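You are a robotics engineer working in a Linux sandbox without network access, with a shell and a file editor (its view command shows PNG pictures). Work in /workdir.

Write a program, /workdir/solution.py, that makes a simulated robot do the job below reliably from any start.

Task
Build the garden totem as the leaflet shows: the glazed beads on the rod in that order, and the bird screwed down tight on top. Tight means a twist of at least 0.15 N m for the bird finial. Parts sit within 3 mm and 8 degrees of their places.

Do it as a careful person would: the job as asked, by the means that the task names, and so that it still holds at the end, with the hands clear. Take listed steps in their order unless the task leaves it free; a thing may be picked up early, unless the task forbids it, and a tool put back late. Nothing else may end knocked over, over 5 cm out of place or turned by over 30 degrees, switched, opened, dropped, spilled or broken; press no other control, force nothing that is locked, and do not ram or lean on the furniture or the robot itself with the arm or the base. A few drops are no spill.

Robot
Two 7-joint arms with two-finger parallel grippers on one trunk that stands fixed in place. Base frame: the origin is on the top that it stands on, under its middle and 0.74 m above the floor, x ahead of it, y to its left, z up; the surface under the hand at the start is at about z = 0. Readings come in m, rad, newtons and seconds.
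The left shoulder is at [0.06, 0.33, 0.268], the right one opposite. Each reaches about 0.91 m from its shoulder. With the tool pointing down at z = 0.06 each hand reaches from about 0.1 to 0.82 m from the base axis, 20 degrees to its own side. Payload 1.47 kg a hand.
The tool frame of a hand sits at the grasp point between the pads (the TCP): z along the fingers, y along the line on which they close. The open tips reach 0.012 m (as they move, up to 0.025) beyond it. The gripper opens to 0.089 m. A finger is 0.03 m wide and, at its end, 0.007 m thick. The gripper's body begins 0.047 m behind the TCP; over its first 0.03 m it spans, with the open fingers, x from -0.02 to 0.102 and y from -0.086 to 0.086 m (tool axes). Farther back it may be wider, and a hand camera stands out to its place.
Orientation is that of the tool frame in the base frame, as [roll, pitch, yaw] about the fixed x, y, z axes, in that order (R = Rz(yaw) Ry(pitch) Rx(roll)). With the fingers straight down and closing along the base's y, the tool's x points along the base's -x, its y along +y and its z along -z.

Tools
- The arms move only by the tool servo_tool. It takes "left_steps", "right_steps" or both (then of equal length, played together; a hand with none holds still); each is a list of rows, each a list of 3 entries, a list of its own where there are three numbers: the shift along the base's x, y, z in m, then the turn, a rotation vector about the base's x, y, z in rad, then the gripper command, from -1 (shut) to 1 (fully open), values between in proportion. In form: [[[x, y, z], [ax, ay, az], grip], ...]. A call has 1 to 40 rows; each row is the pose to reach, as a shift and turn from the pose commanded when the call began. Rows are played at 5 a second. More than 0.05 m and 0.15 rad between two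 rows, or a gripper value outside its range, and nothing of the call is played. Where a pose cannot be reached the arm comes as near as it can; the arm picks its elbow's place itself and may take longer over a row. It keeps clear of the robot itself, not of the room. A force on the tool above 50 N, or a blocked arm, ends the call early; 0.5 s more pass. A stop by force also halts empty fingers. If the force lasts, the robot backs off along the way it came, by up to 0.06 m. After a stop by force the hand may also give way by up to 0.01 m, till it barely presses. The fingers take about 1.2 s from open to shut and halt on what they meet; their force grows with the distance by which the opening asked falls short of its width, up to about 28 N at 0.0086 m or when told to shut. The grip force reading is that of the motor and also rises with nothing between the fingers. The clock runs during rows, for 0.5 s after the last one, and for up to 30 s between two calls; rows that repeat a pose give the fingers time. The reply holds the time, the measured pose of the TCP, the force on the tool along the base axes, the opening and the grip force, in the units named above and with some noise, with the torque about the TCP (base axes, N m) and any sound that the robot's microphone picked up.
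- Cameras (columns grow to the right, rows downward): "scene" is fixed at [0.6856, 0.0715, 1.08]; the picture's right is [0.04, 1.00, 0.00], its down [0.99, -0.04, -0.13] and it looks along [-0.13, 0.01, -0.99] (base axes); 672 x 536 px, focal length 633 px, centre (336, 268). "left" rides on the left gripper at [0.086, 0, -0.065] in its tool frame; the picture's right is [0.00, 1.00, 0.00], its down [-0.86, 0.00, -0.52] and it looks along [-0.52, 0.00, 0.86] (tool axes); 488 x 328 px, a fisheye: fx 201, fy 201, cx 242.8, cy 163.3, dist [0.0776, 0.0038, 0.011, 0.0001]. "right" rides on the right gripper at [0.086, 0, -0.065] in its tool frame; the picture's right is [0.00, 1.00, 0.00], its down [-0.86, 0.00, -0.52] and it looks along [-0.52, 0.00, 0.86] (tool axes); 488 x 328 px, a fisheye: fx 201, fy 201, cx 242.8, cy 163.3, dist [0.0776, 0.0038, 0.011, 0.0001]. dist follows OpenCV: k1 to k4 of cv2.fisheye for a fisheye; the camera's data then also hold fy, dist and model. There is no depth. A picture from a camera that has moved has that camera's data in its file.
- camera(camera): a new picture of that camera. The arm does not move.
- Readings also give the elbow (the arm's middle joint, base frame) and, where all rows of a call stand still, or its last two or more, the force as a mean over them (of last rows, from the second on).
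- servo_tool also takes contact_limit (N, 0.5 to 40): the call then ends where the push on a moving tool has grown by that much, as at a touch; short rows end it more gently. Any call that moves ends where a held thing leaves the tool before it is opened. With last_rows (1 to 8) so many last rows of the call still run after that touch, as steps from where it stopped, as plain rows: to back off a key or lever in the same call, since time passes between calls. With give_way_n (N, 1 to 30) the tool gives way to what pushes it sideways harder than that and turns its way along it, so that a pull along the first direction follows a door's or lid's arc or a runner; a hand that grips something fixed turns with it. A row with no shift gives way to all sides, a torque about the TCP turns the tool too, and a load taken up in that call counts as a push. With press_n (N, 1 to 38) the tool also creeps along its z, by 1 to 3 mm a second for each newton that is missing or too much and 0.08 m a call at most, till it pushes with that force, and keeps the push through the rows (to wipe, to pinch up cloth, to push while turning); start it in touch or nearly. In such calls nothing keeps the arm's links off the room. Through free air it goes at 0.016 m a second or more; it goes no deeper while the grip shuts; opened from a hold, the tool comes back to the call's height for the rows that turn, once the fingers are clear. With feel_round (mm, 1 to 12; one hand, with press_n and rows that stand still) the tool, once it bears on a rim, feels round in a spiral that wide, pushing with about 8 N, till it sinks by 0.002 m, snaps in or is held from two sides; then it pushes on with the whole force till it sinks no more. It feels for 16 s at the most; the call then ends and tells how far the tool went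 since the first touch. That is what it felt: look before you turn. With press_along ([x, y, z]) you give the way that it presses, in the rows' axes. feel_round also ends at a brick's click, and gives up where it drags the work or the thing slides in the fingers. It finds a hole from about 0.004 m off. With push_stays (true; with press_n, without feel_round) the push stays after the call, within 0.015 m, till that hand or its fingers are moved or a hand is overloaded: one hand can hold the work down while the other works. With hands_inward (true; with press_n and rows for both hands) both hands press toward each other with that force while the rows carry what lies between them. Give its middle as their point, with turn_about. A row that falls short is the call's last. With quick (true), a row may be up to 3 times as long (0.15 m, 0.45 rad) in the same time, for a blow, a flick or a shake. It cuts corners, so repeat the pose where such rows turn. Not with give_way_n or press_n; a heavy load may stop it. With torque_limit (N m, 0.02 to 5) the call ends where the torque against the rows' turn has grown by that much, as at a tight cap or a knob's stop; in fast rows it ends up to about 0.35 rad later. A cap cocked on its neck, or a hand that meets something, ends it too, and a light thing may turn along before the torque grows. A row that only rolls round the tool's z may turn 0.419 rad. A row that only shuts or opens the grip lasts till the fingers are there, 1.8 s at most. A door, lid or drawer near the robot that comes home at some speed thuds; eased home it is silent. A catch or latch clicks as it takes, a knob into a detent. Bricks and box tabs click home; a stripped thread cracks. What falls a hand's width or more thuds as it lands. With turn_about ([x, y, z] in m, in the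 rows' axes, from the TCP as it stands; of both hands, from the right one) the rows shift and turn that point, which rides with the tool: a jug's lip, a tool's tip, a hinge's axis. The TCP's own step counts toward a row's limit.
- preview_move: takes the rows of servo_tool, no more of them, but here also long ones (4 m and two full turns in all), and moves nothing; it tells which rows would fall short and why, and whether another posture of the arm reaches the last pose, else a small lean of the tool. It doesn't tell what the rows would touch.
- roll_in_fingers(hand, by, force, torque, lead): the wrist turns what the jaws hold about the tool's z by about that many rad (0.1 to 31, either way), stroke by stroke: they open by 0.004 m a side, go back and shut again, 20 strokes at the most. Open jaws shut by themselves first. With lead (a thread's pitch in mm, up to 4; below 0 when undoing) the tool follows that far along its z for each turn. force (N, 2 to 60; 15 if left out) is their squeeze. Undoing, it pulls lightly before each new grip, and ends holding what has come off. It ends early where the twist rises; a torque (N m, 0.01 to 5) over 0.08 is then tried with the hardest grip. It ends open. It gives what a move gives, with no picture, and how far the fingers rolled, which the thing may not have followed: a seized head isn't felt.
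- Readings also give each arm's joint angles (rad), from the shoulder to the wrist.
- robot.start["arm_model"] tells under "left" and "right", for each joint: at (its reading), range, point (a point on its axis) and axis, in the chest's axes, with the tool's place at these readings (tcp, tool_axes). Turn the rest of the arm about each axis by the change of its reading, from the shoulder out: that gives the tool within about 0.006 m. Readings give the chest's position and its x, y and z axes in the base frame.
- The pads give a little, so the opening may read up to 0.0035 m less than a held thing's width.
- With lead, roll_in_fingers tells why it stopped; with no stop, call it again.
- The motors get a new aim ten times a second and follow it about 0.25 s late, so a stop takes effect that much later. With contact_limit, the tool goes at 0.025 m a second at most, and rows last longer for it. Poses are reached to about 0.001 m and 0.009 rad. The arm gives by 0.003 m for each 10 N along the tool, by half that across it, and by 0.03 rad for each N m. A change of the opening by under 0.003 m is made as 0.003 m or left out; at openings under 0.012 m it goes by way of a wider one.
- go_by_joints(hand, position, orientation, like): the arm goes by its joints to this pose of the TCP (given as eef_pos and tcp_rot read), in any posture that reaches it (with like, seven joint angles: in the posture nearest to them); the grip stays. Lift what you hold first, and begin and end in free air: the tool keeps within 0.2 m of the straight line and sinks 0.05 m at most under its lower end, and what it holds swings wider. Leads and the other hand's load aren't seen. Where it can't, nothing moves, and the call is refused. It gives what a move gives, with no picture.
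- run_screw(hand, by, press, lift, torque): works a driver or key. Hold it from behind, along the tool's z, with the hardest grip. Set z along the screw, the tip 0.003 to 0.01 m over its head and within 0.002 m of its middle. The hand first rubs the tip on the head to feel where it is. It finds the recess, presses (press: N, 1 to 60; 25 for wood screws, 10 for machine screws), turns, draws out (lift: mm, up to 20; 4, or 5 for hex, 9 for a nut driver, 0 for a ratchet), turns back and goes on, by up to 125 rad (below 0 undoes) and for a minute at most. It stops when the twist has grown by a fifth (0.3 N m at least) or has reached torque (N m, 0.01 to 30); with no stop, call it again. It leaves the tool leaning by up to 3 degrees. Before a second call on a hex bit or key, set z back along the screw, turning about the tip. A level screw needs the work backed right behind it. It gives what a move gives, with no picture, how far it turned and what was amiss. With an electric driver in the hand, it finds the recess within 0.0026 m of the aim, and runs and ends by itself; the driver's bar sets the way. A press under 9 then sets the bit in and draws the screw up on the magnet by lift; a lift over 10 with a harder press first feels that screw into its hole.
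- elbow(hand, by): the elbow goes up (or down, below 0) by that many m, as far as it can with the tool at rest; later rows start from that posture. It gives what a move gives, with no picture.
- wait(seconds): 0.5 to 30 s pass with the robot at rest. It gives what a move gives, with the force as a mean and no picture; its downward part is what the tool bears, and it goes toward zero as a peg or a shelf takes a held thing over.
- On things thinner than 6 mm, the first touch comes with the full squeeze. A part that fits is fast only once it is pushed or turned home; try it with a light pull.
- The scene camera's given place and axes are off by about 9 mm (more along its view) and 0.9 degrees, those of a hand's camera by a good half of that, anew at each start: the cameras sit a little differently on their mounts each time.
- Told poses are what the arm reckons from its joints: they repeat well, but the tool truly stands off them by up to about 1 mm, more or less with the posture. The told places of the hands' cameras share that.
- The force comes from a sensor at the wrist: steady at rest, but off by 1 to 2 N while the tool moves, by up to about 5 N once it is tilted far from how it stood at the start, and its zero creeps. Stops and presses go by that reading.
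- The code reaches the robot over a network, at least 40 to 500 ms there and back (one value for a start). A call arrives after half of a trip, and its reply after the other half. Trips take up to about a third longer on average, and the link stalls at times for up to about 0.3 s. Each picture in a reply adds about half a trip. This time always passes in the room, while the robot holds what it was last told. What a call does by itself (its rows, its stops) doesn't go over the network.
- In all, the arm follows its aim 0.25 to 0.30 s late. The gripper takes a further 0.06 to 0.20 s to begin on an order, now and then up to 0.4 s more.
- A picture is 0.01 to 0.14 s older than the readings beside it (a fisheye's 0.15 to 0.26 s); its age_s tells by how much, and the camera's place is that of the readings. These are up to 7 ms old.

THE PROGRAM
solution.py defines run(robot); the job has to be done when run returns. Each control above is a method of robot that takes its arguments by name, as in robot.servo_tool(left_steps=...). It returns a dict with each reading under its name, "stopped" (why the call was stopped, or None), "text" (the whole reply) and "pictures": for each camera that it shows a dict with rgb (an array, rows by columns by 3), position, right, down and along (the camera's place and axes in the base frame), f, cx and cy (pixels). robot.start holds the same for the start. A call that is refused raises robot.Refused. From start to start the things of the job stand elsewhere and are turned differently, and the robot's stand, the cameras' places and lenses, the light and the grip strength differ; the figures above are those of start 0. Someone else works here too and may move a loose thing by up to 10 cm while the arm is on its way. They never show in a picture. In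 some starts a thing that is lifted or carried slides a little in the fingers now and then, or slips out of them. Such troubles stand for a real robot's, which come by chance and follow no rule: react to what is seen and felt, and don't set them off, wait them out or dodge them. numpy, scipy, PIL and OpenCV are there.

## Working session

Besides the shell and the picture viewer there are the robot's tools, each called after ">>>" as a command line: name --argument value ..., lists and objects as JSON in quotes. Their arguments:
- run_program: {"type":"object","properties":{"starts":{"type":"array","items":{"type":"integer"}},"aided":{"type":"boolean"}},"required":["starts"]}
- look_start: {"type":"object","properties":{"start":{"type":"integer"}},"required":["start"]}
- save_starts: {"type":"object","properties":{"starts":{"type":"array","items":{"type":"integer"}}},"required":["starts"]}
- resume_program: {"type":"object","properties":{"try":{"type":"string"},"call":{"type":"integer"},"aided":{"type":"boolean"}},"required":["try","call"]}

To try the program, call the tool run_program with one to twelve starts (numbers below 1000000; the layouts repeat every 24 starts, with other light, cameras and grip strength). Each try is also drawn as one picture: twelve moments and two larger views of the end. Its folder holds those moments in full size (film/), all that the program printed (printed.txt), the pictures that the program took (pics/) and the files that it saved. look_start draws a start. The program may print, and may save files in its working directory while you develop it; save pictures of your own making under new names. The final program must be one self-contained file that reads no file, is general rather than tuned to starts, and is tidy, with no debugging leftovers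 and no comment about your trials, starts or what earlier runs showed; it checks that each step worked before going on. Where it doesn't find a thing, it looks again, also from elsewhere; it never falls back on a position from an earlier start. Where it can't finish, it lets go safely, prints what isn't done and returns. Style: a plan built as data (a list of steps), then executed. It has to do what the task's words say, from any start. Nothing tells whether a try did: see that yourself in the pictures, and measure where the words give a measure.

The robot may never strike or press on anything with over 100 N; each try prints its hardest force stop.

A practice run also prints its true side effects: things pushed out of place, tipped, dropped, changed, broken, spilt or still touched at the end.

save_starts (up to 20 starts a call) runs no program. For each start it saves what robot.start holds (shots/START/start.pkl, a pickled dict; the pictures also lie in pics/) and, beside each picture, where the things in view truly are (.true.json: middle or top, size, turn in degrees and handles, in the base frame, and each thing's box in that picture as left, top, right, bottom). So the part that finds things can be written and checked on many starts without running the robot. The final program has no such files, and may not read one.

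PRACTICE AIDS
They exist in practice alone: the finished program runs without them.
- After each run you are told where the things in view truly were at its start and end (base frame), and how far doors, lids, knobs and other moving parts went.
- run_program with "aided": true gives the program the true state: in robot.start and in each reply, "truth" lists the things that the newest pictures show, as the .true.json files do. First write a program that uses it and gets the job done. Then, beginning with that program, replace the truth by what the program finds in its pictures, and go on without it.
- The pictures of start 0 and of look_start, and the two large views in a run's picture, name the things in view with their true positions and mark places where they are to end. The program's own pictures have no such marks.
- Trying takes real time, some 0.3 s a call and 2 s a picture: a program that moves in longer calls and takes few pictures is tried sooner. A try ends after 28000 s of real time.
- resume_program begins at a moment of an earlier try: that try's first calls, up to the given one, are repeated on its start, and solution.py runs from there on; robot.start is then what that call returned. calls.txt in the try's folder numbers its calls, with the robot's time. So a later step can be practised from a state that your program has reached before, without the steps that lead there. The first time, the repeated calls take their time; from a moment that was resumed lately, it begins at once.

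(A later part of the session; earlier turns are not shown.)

```bash
cd /workdir && sed -n '712,730p;783,812p;831,852p' runs/014_start3/log.txt | sed 's/: the force on.*//; s/servo //' | cut -c1-230 | grep -v "pic "; grep -n -B3 -m1 REFUSED runs/014_start5/log.txt | cut -c1-200
```

```text
>> grip_on_rod grip_on_rod 
   [545] go_by l t=888.2 p=[0.5589, 0.1815, 0.3419] F=[-0.1, -0.4, 0.5] T=[0.05, -0.01, 0.0] gap=0.04 g=0.0 [ 0.09  0.15  0.23  1.53 -0.04  1.46 -2.2 ] dq=0.00 
   [546] l t=890.3 p=[0.5589, 0.1814, 0.3417] F=[-0.2, -0.5, 0.6] T=[0.06, -0.02, 0.0] gap=0.0888 g=0.1   
   [547] l t=894.4 p=[0.5593, 0.1816, 0.2664] F=[-0.2, -0.4, 0.5] T=[0.06, -0.02, 0.01] gap=0.0888 g=0.0   
>> tighten tighten 
   [548] l t=896.0 p=[0.5592, 0.1816, 0.2663] F=[-0.3, -0.4, 0.6] T=[0.05, -0.02, 0.01] gap=0.0888 g=0.1   
   [549] l t=898.7 p=[0.5598, 0.1826, 0.2665] F=[-0.3, -0.5, 0.6] T=[0.07, -0.03, 0.0] gap=0.0888 g=0.1   
   [550] l t=900.1 p=[0.5587, 0.1816, 0.2661] F=[-0.4, -0.3, 0.7] T=[0.03, -0.05, 0.0] gap=0.0888 g=0.0   
   [551] l t=901.4 p=[0.5597, 0.181, 0.2661] F=[-0.4, -0.5, 0.6] T=[0.07, -0.04, 0.0] gap=0.0888 g=0.1   
   [552] l t=902.7 p=[0.5591, 0.1823, 0.267] F=[-0.1, -0.3, 0.6] T=[0.04, -0.01, 0.0] gap=0.0888 g=0.1   
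   [553] l t=905.1 p=[0.5583, 0.1829, 0.2671] F=[-2.7, 1.1, 1.4] T=[0.09, 0.0, -0.01] gap=0.0276 g=27.8   
   [554] l t=907.7 p=[0.5603, 0.1857, 0.2667] F=[-0.4, 5.5, 1.8] T=[0.09, -0.29, 0.01] gap=0.0276 g=27.6   
   [555] l t=910.3 p=[0.5601, 0.1858, 0.2664] F=[-0.4, -0.4, 0.5] T=[0.05, -0.04, 0.0] gap=0.0888 g=0.1   
   [556] l t=913.0 p=[0.5589, 0.1817, 0.2664] F=[-0.2, -0.4, 0.3] T=[0.05, -0.01, 0.0] gap=0.0888 g=0.1   
   [557] l t=915.6 p=[0.5591, 0.1817, 0.2663] F=[0.6, -0.6, 0.6] T=[0.05, -0.03, 0.0] gap=0.0276 g=27.9   
   [558] l t=919.1 p=[0.5601, 0.185, 0.266] F=[2.4, 3.9, 1.0] T=[0.14, 0.21, -0.02] gap=0.0276 g=28.1   
   [559] l t=921.6 p=[0.5601, 0.1848, 0.2661] F=[-0.1, -0.4, 0.5] T=[0.06, 0.0, 0.0] gap=0.0888 g=0.1   
   [560] l t=924.4 p=[0.5586, 0.1818, 0.2657] F=[-0.3, -0.3, 0.6] T=[0.04, -0.04, 0.0] gap=0.0888 g=0.0   
   [561] l t=925.7 p=[0.5596, 0.1815, 0.2649] F=[-0.7, -0.4, 0.4] T=[0.04, -0.08, 0.01] gap=0.0888 g=0.0   
   [614] l t=1048.2 p=[0.5602, 0.1812, 0.2594] F=[3.1, -1.7, 0.6] T=[0.09, 0.02, 0.0] gap=0.0276 g=27.7   
   [615] l t=1051.0 p=[0.5605, 0.183, 0.2587] F=[4.5, 1.7, 0.8] T=[0.15, 0.07, 0.03] gap=0.0276 g=27.9   
   [616] l t=1053.9 p=[0.5607, 0.1831, 0.2583] F=[0.1, -1.0, 0.6] T=[0.14, 0.03, 0.0] gap=0.0888 g=0.0   
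   [617] l t=1056.7 p=[0.5586, 0.1811, 0.2594] F=[0.3, -1.0, 0.5] T=[0.13, 0.06, 0.0] gap=0.0888 g=0.0   
   [618] l t=1058.0 p=[0.5598, 0.182, 0.2583] F=[0.2, -1.1, 0.4] T=[0.15, 0.05, 0.01] gap=0.0888 g=0.1   
   [619] l t=1059.3 p=[0.5587, 0.1811, 0.2593] F=[0.2, -1.1, 0.4] T=[0.15, 0.05, 0.01] gap=0.0888 g=0.1   
   [620] l t=1060.7 p=[0.56, 0.182, 0.259] F=[-0.1, -0.9, 0.5] T=[0.11, 0.01, 0.0] gap=0.0888 g=0.1   
   [621] l t=1063.4 p=[0.5605, 0.1818, 0.2591] F=[2.7, -1.5, 0.4] T=[0.1, 0.01, -0.01] gap=0.0276 g=27.7   
   [622] l t=1064.9 p=[0.5602, 0.1819, 0.259] F=[0.9, -0.8, 0.7] T=[0.14, -0.01, -0.06] gap=0.0276 g=27.7   stopped in row 4 (left hand): the torque grew by the amount asked; the commanded pose is now the measured one
>> steady_foot steady_foot 
   [623] go_by r t=1066.6 p=[0.4221, -0.0913, 0.3229] F=[-0.2, 0.4, -0.5] T=[-0.01, -0.02, -0.01] gap=0.04 g=0.0 [-0.2  -0.44  0.47  2.27  0.79  1.15 -1.46] dq=0.02 
   [624] go_by r t=1068.3 p=[0.57, -0.1098, 0.2494] F=[-0.4, 0.0, -0.8] T=[0.06, -0.05, -0.03] gap=0.04 g=0.0 [ 0.23  0.13  0.02  1.92  0.58  0.96 -1.34] dq=0.03 
   [625] go_by r t=1070.7 p=[0.5297, 0.0684, 0.1393] F=[-0.6, -0.4, -0.8] T=[0.1, -0.08, -0.08] gap=0.04 g=0.1 [ 0.79  0.38 -0.23  2.06  1.82  0.68 -2.26] dq=0.00 
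   [626] r t=1072.6 p=[0.5285, 0.0691, 0.1395] F=[-0.7, 0.2, -0.4] T=[0.02, -0.05, -0.09] gap=0.07 g=0.0   
   [627] r t=1077.4 p=[0.5466, 0.1339, 0.0772] F=[-0.4, -0.1, -0.8] T=[0.11, -0.04, -0.04] gap=0.07 g=0.0   
   [628] r t=1080.2 p=[0.5475, 0.1339, 0.063] F=[-0.9, -0.5, 0.1] T=[0.08, -0.08, -0.08] gap=0.0704 g=0.2   stopped in row 10 (right hand)
   [629] r t=1082.5 p=[0.5487, 0.1346, 0.0631] F=[-4.6, -5.6, 15.1] T=[0.13, 0.12, 0.05] gap=0.0684 g=5.0   
   [630] l t=1083.8 p=[0.5602, 0.182, 0.259] F=[0.2, -0.8, 0.3] T=[0.13, 0.01, 0.15] gap=0.0276 g=27.6   
   [631] l t=1085.2 p=[0.5602, 0.182, 0.2589] F=[0.5, -0.8, 0.4] T=[0.1, 0.05, 0.2] gap=0.0276 g=28.1   
   [632] l t=1086.5 p=[0.5602, 0.1821, 0.2589] F=[0.4, -1.2, 0.4] T=[0.13, 0.03, 0.21] gap=0.0276 g=28.2   
   [633] l t=1087.8 p=[0.5602, 0.1821, 0.2589] F=[0.4, -1.1, 0.7] T=[0.17, 0.06, 0.22] gap=0.0276 g=27.9   
   [634] l t=1089.2 p=[0.5602, 0.1822, 0.2589] F=[0.3, -1.3, 0.5] T=[0.24, 0.06, 0.24] gap=0.0276 g=27.7   
   [635] l t=1090.5 p=[0.5602, 0.1822, 0.2589] F=[0.5, -1.6, 0.5] T=[0.16, 0.07, 0.32] gap=0.0276 g=27.8   
   [636] l t=1092.6 p=[0.5601, 0.1821, 0.2593] F=[0.3, -1.2, 0.4] T=[0.17, 0.06, 0.0] gap=0.0884 g=0.1   
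   [637] l t=1098.4 p=[0.5586, 0.181, 0.3418] F=[0.0, -1.2, 0.5] T=[0.17, 0.01, 0.0] gap=0.0884 g=0.0   
   [638] r t=1099.7 p=[0.5488, 0.1348, 0.0632] F=[-3.0, -3.9, 14.4] T=[0.12, 0.11, 0.04] gap=0.068 g=4.0   
   [639] r t=1101.0 p=[0.5389, 0.113, 0.0855] F=[-0.7, 0.6, -0.6] T=[0.03, -0.07, -0.11] gap=0.07 g=0.1   stopped in row 3 (right hand): the held thing left the tool; the commanded pose is now the measured one
Trouble in the step 'screw the bird down tight': the right hand was stopped on its way out
>> confirm confirm bird
   [640] go_by r t=1102.7 p=[0.4843, 0.0091, 0.2642] F=[-0.2, 0.2, -0.7] T=[0.07, -0.01, -0.03] gap=0.07 g=0.0 [ 0.49  0.01 -0.1   2.22  1.42  0.94 -2.05] dq=0.07 
>> tighten tighten 
   [655] l t=1128.2 p=[0.5602, 0.1795, 0.2594] F=[0.3, -1.1, 0.5] T=[0.16, 0.06, 0.0] gap=0.0884 g=0.1   
   [656] l t=1130.7 p=[0.5604, 0.1822, 0.2594] F=[-1.5, 2.3, 1.5] T=[0.19, 0.05, 0.04] gap=0.0276 g=28.3   
   [657] l t=1131.6 p=[0.5605, 0.1823, 0.2594] F=[0.5, -0.5, 0.5] T=[0.11, 0.05, -0.16] gap=0.0276 g=27.9   stopped in row 2 (left hand): the torque grew by the amount asked; the commanded pose is now the measured one
>> steady_foot steady_foot 
   [658] go_by r t=1133.2 p=[0.3497, -0.1866, 0.4171] F=[-0.6, 0.5, -0.6] T=[-0.07, -0.02, 0.01] gap=0.07 g=0.0 [-0.74 -0.28  0.77  1.68  0.44  2.09 -1.5 ] dq=0.08 
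   [659] go_by r t=1135.9 p=[0.4752, 0.0366, 0.2546] F=[-0.8, 0.3, -0.3] T=[0.02, -0.05, -0.11] gap=0.07 g=0.0 [ 0.67 -0.05 -0.1   2.35  1.98  0.65 -2.32] dq=0.04 
   [660] go_by r t=1137.2 p=[0.5016, 0.0785, 0.1399] F=[-1.1, 0.5, -0.7] T=[0.03, -0.12, -0.14] gap=0.07 g=0.1 [ 0.96  0.31 -0.26  2.13  2.28  0.43 -2.44] dq=0.02 
   [661] r t=1138.6 p=[0.5015, 0.0785, 0.1403] F=[-0.6, 0.4, -0.4] T=[0.01, -0.07, -0.1] gap=0.07 g=0.2   
   [662] r t=1143.4 p=[0.5358, 0.1373, 0.0758] F=[-0.4, 0.0, -0.4] T=[0.03, -0.04, -0.04] gap=0.07 g=0.2   
   [663] r t=1146.1 p=[0.5361, 0.1372, 0.0629] F=[-0.7, -0.3, 0.4] T=[0.01, -0.02, -0.05] gap=0.07 g=0.0   stopped in row 10 (right hand)
   [664] r t=1149.4 p=[0.5365, 0.1387, 0.0633] F=[-7.0, -4.9, 17.3] T=[0.08, 0.11, 0.04] gap=0.0672 g=7.2   
   [665] l t=1151.4 p=[0.5605, 0.1823, 0.2594] F=[0.4, -1.4, 0.1] T=[0.24, 0.03, 0.29] gap=0.0276 g=28.1   
   [666] l t=1152.8 p=[0.5606, 0.1824, 0.2594] F=[0.2, -1.3, 0.2] T=[0.16, 0.01, 0.32] gap=0.0276 g=28.5   
   [667] l t=1155.0 p=[0.5604, 0.1821, 0.2597] F=[-0.1, -1.0, 0.1] T=[0.14, 0.01, 0.01] gap=0.0888 g=0.1   
   [668] l t=1157.8 p=[0.5596, 0.18, 0.3338] F=[0.0, -1.0, 0.3] T=[0.14, 0.01, 0.0] gap=0.0888 g=0.0   
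   [669] r t=1159.0 p=[0.5371, 0.1383, 0.0635] F=[-1.5, -0.4, 1.9] T=[0.01, -0.12, -0.08] gap=0.0668 g=0.0   stopped in row 2 (right hand): the held thing left the tool; the commanded pose is now the measured one
   [670] r t=1161.2 p=[0.5021, 0.0795, 0.1387] F=[-0.3, 0.4, -0.4] T=[0.0, -0.04, -0.06] gap=0.0704 g=0.1   
>> confirm confirm bird
   [671] go_by r t=1163.0 p=[0.4249, 0.0758, 0.2891] F=[-0.7, 0.6, -0.5] T=[0.06, -0.02, -0.1] gap=0.0704 g=0.0 [ 0.84 -0.04 -0.3   2.36  1.88  1.01 -2.5 ] dq=0.13 
   [672] go_by r t=1165.7 p=[0.3274, -0.1542, 0.4063] F=[-0.3, 0.2, -0.4] T=[-0.06, -0.03, 0.02] gap=0.0704 g=0.0 [-0.66 -0.5   0.92  1.73  0.23  1.97 -0.92] dq=0.01 
   [673] go_by r t=1167.2 p=[0.3493, -0.2523, 0.3803] F=[-0.5, 0.4, -0.4] T=[-0.06, -0.06, 0.0] gap=0.0704 g=0.1 [-0.59 -0.73  0.52  2.11  0.34  1.68 -1.35] dq=0.00 
74-   [64] pic 17 left take drum
75-## load drum left change [ 0.8 -1.3 -2.2] [0.1 5.1 0. ] q 0.69 err old [ 0.  -0.4  1. ] new [-0.4 -1.1 -1.2] tilt old 0.2 fit 5.2 true 0
76->> set_on_rod set_on_rod drum
77:   [65] go_by_joints REFUSED it found no way there; nothing moved
```

```bash
cd /workdir && wc -l src/*.py && ls dev runs | head -100
```

```text
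  105 src/10_geometry.py
   90 src/20_things.py
  196 src/30_vision.py
   46 src/35_survey.py
  103 src/37_parts.py
   75 src/40_room.py
   72 src/50_chain.py
  335 src/60_arm.py
  190 src/70_scout.py
  213 src/75_grasps.py
  346 src/80_job.py
 1771 total
dev:
balls.txt
base0.py
bundle.py
colstats.py
devtools.py
exp_around.py
exp_bird.py
exp_calib.py
exp_common.py
exp_screw.py
exp_screw2.py
exp_survey.py
exp_thread.py
fake.py
fitbird.py
kin0.py
lib.py
links.py
logsheet.py
mk.sh
mosaic.py
mounts.pkl
replay.py
sheet.py
t_bird.py
t_expo.py
t_job.py
t_layout.py
t_parts.py
t_plan0.py
t_survey.py
t_warm.py
tail_cal.py
tail_job.py
vis0.py

runs:
003_start1
004_start1
005_start1
005_start23
005_start7
006_start1
007_start1
008_start1
009_start1
010_start1
011_start0
011_start13
011_start14
011_start18
011_start20
011_start26
011_start3
011_start8
012_start18
012_start20
012_start8
013_start48
013_start53
013_start55
013_start56
013_start61
013_start66
013_start68
013_start74
014_start1
014_start3
014_start5
```

```bash
cd /workdir && cat src/10_geometry.py src/20_things.py src/30_vision.py
```

```text
from contextlib import suppress

import cv2
import numpy as np
from scipy.ndimage import map_coordinates
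from scipy.sparse.csgraph import dijkstra
from scipy.spatial.transform import Rotation

UP = np.array([0.0, 0.0, 1.0])
MM = 0.001


class Trouble(Exception):
    """An attempt did not work; the step may be tried again."""


class OutOfReach(Trouble):
    """An arm has no posture or no clear way for what is asked; nothing has moved."""


# ---------------------------------------------------------------- geometry

def unit(v):
    v = np.asarray(v, float)
    return v / np.maximum(np.linalg.norm(v, axis=-1, keepdims=True), 1e-12)


def turn(vector):
    return Rotation.from_rotvec(vector).as_matrix()


def turn_vector(matrix):
    return Rotation.from_matrix(matrix).as_rotvec()


def roll_pitch_yaw(R):
    yaw = np.arctan2(R[1, 0], R[0, 0])
    rest = turn(-yaw * UP) @ R
    return np.array([np.arctan2(-rest[1, 2], rest[1, 1]), np.arctan2(-rest[2, 0], rest[0, 0]), yaw])


def angle_between(a, b):
    return float(np.arccos(np.clip(unit(a) @ unit(b), -1, 1)))


def swing(a, b):
    """The shortest turn that takes direction a to direction b."""
    axis = np.cross(a, b)
    if np.linalg.norm(axis) < 1e-9:
        axis = np.cross(a, [0.36, 0.48, 0.8])
    return turn(unit(axis) * angle_between(a, b))


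def grid(xs, ys, zs):
    return np.stack(np.meshgrid(xs, ys, zs), -1).reshape(-1, 3)


def spread_directions(count):
    """Directions spread evenly over the sphere."""
    z = 1 - 2 * (np.arange(count) + 0.5) / count
    angle = np.arange(count) * np.pi * (3 - np.sqrt(5))
    return np.c_[np.sqrt(1 - z * z) * np.cos(angle), np.sqrt(1 - z * z) * np.sin(angle), z]


def leaning(heading, lean):
    """Tool axes with the fingers leaning toward a heading; the camera is on the low side for lean > 0."""
    z = np.array([np.sin(lean) * np.cos(heading), np.sin(lean) * np.sin(heading), -np.cos(lean)])
    y = np.array([-np.sin(heading), np.cos(heading), 0.0])
    return np.column_stack([np.cross(y, z), y, z])


class Pose:
    """A place p with axes R."""

    def __init__(self, p, R=np.eye(3)):
        self.p, self.R = np.array(p, float), np.array(R, float)

    def __matmul__(self, other):
        return Pose(self.p + self.R @ other.p, self.R @ other.R)

    def inverse(self):
        return Pose(-self.R.T @ self.p, self.R.T)

    def shifted(self, by):
        return Pose(self.p + by, self.R)

    def backed(self, distance):
        return self.shifted(-distance * self.axis)

    def outward(self, points):
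        return np.asarray(points) @ self.R.T + self.p

    def inward(self, points):
        return (np.asarray(points) - self.p) @ self.R

    def toward(self, other, share):
        return Pose(self.p + share * (other.p - self.p), turn(share * turn_vector(other.R @ self.R.T)) @ self.R)

    @property
    def axis(self):
        return self.R[:, 2]

    @property
    def tilt(self):
        return angle_between(self.axis, UP)


# ---------------------------------------------------------------- the things of the job

class Turned:
    """A convex solid of revolution about z, from (height, radius) pairs in mm."""

    def __init__(self, rings):
        self.z, self.r = np.array(rings, float).T * MM
        angle = np.linspace(0, 2 * np.pi, 48, endpoint=False)
        self.points = np.vstack([np.c_[r * np.cos(angle), r * np.sin(angle), np.full(48, z)]
                                 for z, r in zip(self.z, self.r)])

    def reach(self, directions):
        sideways = np.hypot(directions[:, 0], directions[:, 1])
        return (np.outer(directions[:, 2], self.z) + np.outer(sideways, self.r)).max(1)

    def gap(self, points):
        sideways, z = np.hypot(points[..., 0], points[..., 1]), points[..., 2]
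        gap = np.maximum(self.z[0] - z, z - self.z[-1])
        for z0, r0, (out, up) in zip(self.z, self.r, unit(np.c_[np.diff(self.z), -np.diff(self.r)])):
            gap = np.maximum(gap, out * (sideways - r0) + up * (z - z0))
        return gap


class Ellipsoid:
    """An ellipsoid in the xz plane: middle and half axes in mm, nose-up pitch in degrees."""

    def __init__(self, x, z, pitch, half_axes):
        self.middle = np.array([x, 0, z]) * MM
        self.axes = turn([0, -np.radians(pitch), 0]) @ np.diag(half_axes) * MM
        self.points = self.middle + spread_directions(400) @ self.axes.T

    def reach(self, directions):
        return directions @ self.middle + np.linalg.norm(directions @ self.axes, axis=1)

    def gap(self, points):
        local, half_axes = points - self.middle, np.linalg.norm(self.axes, axis=0)
        return np.maximum((np.linalg.norm(local @ np.linalg.inv(self.axes).T, axis=-1) - 1) * half_axes.min(),
                          np.linalg.norm(local, axis=-1) - half_axes.max())


class Shape:
    """A thing as convex solids, its glaze (an OpenCV hue band and least saturation) and the height it is widest at."""

    def __init__(self, solids, glaze, waist=0.0):
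        self.solids, self.glaze, self.waist = solids, glaze, waist
        self.points = np.vstack([solid.points for solid in solids])
        self.height = np.ptp(self.points[:, 2])
        self.radius = np.hypot(self.points[:, 0], self.points[:, 1]).max()
        self.bound = np.linalg.norm(self.points, axis=1).max()

    def depth(self, R):
        """How far the shape reaches below its middle when it is turned by R."""
        return -(self.points @ R[2]).min()

    def gap(self, points):
        """At least how far points in the shape's own axes are from it."""
        gap = np.linalg.norm(points, axis=-1) - self.bound
        near = gap < 0.03
        gap[near] = np.maximum(gap[near], np.minimum.reduce([solid.gap(points[near]) for solid in self.solids]))
        return gap


def bead(upper_rings, glaze):
    """A bead that is the same either way up."""
    return Shape([Turned([(-z, r) for z, r in upper_rings[::-1]] + upper_rings)], glaze)


SHAPES = {
    "drum": bead([(12, 27.8), (16, 26.6), (19, 24.4)], (100, 122, 70)),
    "disc": bead([(3, 29.1), (6, 28.4), (8, 26.3)], "grey"),
    "ball": bead([(4, 23.6), (10, 22.6), (15, 20.6), (18, 18.3), (20, 15)], (5, 14, 160)),
    "fluted": bead([(4, 27.5), (7, 26.5), (9, 24.3)], (30, 70, 65)),
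    "cone": Shape([Turned([(-16.5, 23.3), (-14, 24.8), (-10, 25), (-4, 23.2), (5, 18.7), (16.5, 12.1)])],
                  (172, 4, 130), waist=-0.0105),
    "barrel": bead([(3, 17.7), (8, 17), (11, 15.7), (13, 13.5)], (17, 30, 165)),
    "lozenge": bead([(2, 25.3), (9, 20), (17, 11.6)], (126, 155, 70)),
    "bird": Shape([Turned([(-27, 13.6), (-25.5, 14.6), (-14.2, 14.6), (-12.7, 13.6)]),
                   Ellipsoid(-0.1, 1.2, 12.7, [23.7, 13, 13.9]),
                   Ellipsoid(15.7, 17.7, 0, [9.05, 9.05, 9.05]),
                   Ellipsoid(-24, 5, -29.2, [11.5, 6.6, 3.2])], (74, 98, 70)),
}
FOOT = Shape([Turned([(12, 73.9), (37, 73.9), (39, 72.7)])], "grey")
BENCH = np.array([[-0.63, -0.645], [0.63, 0.185]])      # corners in the board's axes; furniture stands behind it
BOARD = np.array([0.31, 0.14, 0.012])                   # half length, half width, height
FOOT_RADIUS, FOOT_RIM, FOOT_TOP = 0.075, 0.042, 0.044   # the beads rest on a washer
ROD_RADIUS, ROD_TOP = 0.004, 0.228
LEAFLET = np.array([0.21, 0.0965, 0.265])               # half width, half depth, height; it faces its own +y
PARTS_TOP = 0.055                                       # loose parts lie below this height


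# ---------------------------------------------------------------- pictures

class Camera:
    """One of the robot's cameras, with its offset from the told place as far as that is known."""

    def __init__(self, robot, name):
        self.robot, self.name, self.mount = robot, name, Pose([0, 0, 0])

    def view(self):
        return View(self.robot.camera(camera=self.name)["pictures"][self.name], self)


class View:
    """One picture, with masks for the kinds of surface in it."""

    def __init__(self, picture, camera):
        self.rgb = np.ascontiguousarray(picture["rgb"])
        axes = np.column_stack([picture["right"], picture["down"], picture["along"]])
        self.told = Pose(picture["position"], Rotation.from_matrix(axes).as_matrix())
        self.camera = camera
        self.focal = np.array([picture["f"], picture.get("fy", picture["f"])])
        self.centre = np.array([picture["cx"], picture["cy"]])
        self.fisheye = picture.get("model") == "fisheye"
        self.angles = np.linspace(0, 1.5, 1500)
        self.radii = (self.angles * np.polyval(np.r_[picture["dist"][::-1], 1], self.angles ** 2)
                      if self.fisheye else np.tan(self.angles))
        smooth = cv2.GaussianBlur(self.rgb, (0, 0), 0.7)
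        self.hsv = cv2.cvtColor(smooth, cv2.COLOR_RGB2HSV)
        logs = np.log(smooth.astype(np.float32) + 1)
        light, warmth = logs[..., 1], logs[..., 0] - logs[..., 2]
        plain = np.abs(light - (logs[..., 0] + logs[..., 2]) / 2) < 0.11
        brown = plain & (warmth > 0.33) & (warmth < 0.85) & (self.hsv[..., 2] > 60)
        warmth -= np.percentile(warmth[brown], 75) - 0.04 if brown.sum() > 500 else 0.5
        bench = plain & (np.abs(warmth) < 0.14) & (self.hsv[..., 2] > 40)
        light = light - (np.percentile(light[bench], 92) if bench.sum() > 500 else 5.2)
        grey = plain & (warmth < -0.14) & (warmth > -0.7) & (self.hsv[..., 2] > 48)
        self.masks = {"bench": bench, "wood": bench & (light > -0.42), "board": bench & (light <= -0.42),
                      "grey": grey, "white": grey & (light > -0.38), "stone": grey & (light < -0.2)}

    @property
    def pose(self):
        return self.told @ self.camera.mount

    def rays(self, pixels):
        """Directions of pixels in the camera's own axes."""
        flat = (pixels - self.centre) / self.focal
        angle = np.interp(np.linalg.norm(flat, axis=-1, keepdims=True), self.radii, self.angles)
        return np.concatenate([unit(flat) * np.sin(angle), np.cos(angle)], -1)

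    def pixels_of_rays(self, rays):
        angle = np.arctan2(np.linalg.norm(rays[..., :2], axis=-1, keepdims=True), rays[..., 2:])
        return self.centre + self.focal * unit(rays[..., :2]) * np.interp(angle, self.angles, self.radii)

    def pixels(self, points):
        return self.pixels_of_rays(self.pose.inward(points))

    def on_level(self, pixels, z):
        """Where the pixels' rays meet the height z."""
        pose = self.pose
        rays = self.rays(pixels) @ pose.R.T
        return pose.p + rays * (z - pose.p[2]) / np.minimum(rays[..., 2:], -1e-3)

    def shows(self, pixels, border=4):
        """Which pixels lie in the picture, off the lens's dark rim and the gripper's body."""
        height, width = self.rgb.shape[:2]
        inside = ((pixels > border) & (pixels < [width - 1 - border, height - 1 - border])).all(-1)
        if self.fisheye:
            inside &= (np.linalg.norm(pixels - self.centre, axis=-1) < 0.46 * width) & (pixels[..., 1] < 0.89 * height)
        return inside

    def sample(self, image, pixels, order=1):
        return map_coordinates(image, [pixels[..., 1], pixels[..., 0]], order=order, mode="nearest", output=float)

    def mask(self, glaze):
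        """Pixels of a named kind of surface, or of a hue band with a least saturation."""
        if glaze not in self.masks:
            hue, saturation, value = np.moveaxis(self.hsv, -1, 0)
            low, high, least = glaze
            self.masks[glaze] = ((hue.astype(int) - low) % 180 <= (high - low) % 180) & (saturation > least) & (value > 30)
        return self.masks[glaze].view(np.uint8)

    def finds(self, glaze, points):
        """Which points lie on pixels of a glaze."""
        pixels = self.pixels(points)
        shown = self.shows(pixels)
        at = np.rint(pixels * shown[..., None]).astype(int)
        return shown & (self.mask(glaze)[at[..., 1], at[..., 0]] > 0)


# ---------------------------------------------------------------- fitting a shape's outline

def outline(view, shape, pose, spacing=2.5):
    """The shape's outline in a view: rays and outward normals in camera axes, and the solid that each touches."""
    local = view.pose.inverse() @ pose
    frame = swing(UP, unit(local.p))
    hulls = []
    for solid in shape.solids:
        points = local.outward(solid.points) @ frame
        flat = (points[:, :2] / np.maximum(points[:, 2:], 1e-3)).astype(np.float32)
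        corners = cv2.convexHull(flat)[:, 0].astype(float)
        sides = np.roll(corners, -1, 0) - corners
        hulls.append((corners, sides, unit(sides[:, ::-1] * [1, -1])))
    rays, normals, owners = [], [], []
    for k, (corners, sides, outward) in enumerate(hulls):
        way = np.r_[0, np.cumsum(np.linalg.norm(sides, axis=1))]
        count = int(np.clip(way[-1] * view.focal[0] / spacing, 16, 120))
        at = (np.arange(count) + 0.5) * way[-1] / count
        side = np.searchsorted(way, at) - 1
        flat = corners[side] + unit(sides[side]) * (at - way[side])[:, None]
        free = np.ones(count, bool)
        for j, (other, _, facing) in enumerate(hulls):
            if j != k:
                free &= ((flat[:, None] - other) * facing).sum(-1).max(1) > 1.5 / view.focal[0]
        flat, facing = flat[free], outward[side][free]
        rays.append(unit(np.c_[flat, np.ones(len(flat))]) @ frame.T)
        normals.append(unit(np.c_[facing, -(facing * flat).sum(1)]) @ frame.T)
        owners.append(np.full(len(flat), k))
    return np.vstack(rays), np.vstack(normals), np.concatenate(owners)


class Edges:
    """The edge found in a view along a shape's expected outline, as planes through the camera."""

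    def __init__(self, view, shape, pose, search, held=False):
        rays, normals, owners = outline(view, shape, pose)
        pixels = view.pixels_of_rays(rays)
        across = unit(view.pixels_of_rays(rays + 1e-3 * normals) - pixels)
        offsets = np.arange(-search - 2.5, search + 2.6, 0.5)
        glazed = view.sample(view.mask(shape.glaze), pixels[:, None] + across[:, None] * offsets[:, None])
        windows = np.lib.stride_tricks.sliding_window_view(glazed, 11, axis=1)
        step = windows[..., :5].mean(-1) - windows[..., 6:].mean(-1)
        best = np.argmax(step - 0.15 * (offsets[5:-5] / search) ** 2, axis=1)
        found = pixels + across * offsets[5:-5][best, None]
        fine = np.arange(-3, 3.01, 0.25)
        for _ in range(2):
            line = found[:, None] + across[:, None] * fine[:, None]
            colours = np.stack([view.sample(view.rgb[..., k], line) for k in range(3)], -1)
            outside = colours[:, -3:].mean(1)
            contrast = colours[:, :3].mean(1) - outside
            share = ((colours - outside[:, None]) * contrast[:, None]).sum(-1) / ((contrast ** 2).sum(1) + 1)[:, None]
            found = found + across * np.clip(np.clip(share, 0, 1).sum(1) * 0.25 - 3.125, -1.2, 1.2)[:, None]
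        visible = view.shows(pixels) & view.shows(found)
        if not held:
            visible &= outside.max(1) > 36
        good = visible & (step[np.arange(len(best)), best] > 0.55) & (np.linalg.norm(contrast, axis=1) > 12)
        measured = view.rays(found[good])
        self.view, self.expected, self.visible = view, len(rays), int(visible.sum())
        self.normals = unit(normals[good] - measured * (normals[good] * measured).sum(1, keepdims=True))
        self.owners = owners[good]

    def misses(self, shape, pose, mount):
        """By how many pixels each found edge lies outside the shape."""
        camera = pose.inverse() @ self.view.told @ mount
        normals = self.normals @ camera.R.T
        reach = np.zeros(len(normals))
        for k, solid in enumerate(shape.solids):
            reach[self.owners == k] = solid.reach(normals[self.owners == k])
        return (normals @ camera.p - reach) * self.view.focal[0] / np.linalg.norm(camera.p)


def nudged(pose, change):
    """A pose shifted along and turned about its own axes."""
    return pose @ Pose(change[:3], turn(change[3:]))


def least_change(misses, spreads, rounds=3, scale=0.5):
    """Robust least squares for a small change whose terms are expected to be about as large as `spreads`."""
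    free = np.flatnonzero(spreads)
    change, basis = np.zeros(len(spreads)), np.diag(spreads)[free]
    for _ in range(rounds):
        now = misses(change)
        slopes = np.array([(misses(change + 1e-3 * b) - now) * 1e3 for b in basis])
        weighted = slopes / (1 + (now / scale) ** 2)
        step = np.linalg.solve(weighted @ slopes.T + np.eye(len(free)), weighted @ now + change[free] / spreads[free])
        change = change - step @ basis
    return change


class Fit:
    """A shape's pose, fitted to its outline in some views. `spreads` tells how free each term of the pose is."""

    def __init__(self, shape, pose, views, spreads, searches=(8, 4, 2.5), held=False):
        self.shape, self.pose = shape, pose
        for search in searches:
            self.edges = [Edges(view, shape, self.pose, search, held) for view in views]
            self.pose = nudged(self.pose, least_change(lambda c: self.misses(nudged(self.pose, c)),
                                                       np.array(spreads), scale=search / 5))
        agreed = np.array([(1 / (1 + (e.misses(shape, self.pose, e.view.camera.mount) / 0.8) ** 2)).sum()
                           for e in self.edges])
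        expected = np.array([max(e.visible, 0.6 * e.expected, 1) for e in self.edges])
        self.quality, self.worst = agreed.sum() / expected.sum(), (agreed / expected).min()

    def misses(self, pose):
        return np.concatenate([e.misses(self.shape, pose, e.view.camera.mount) for e in self.edges])
```

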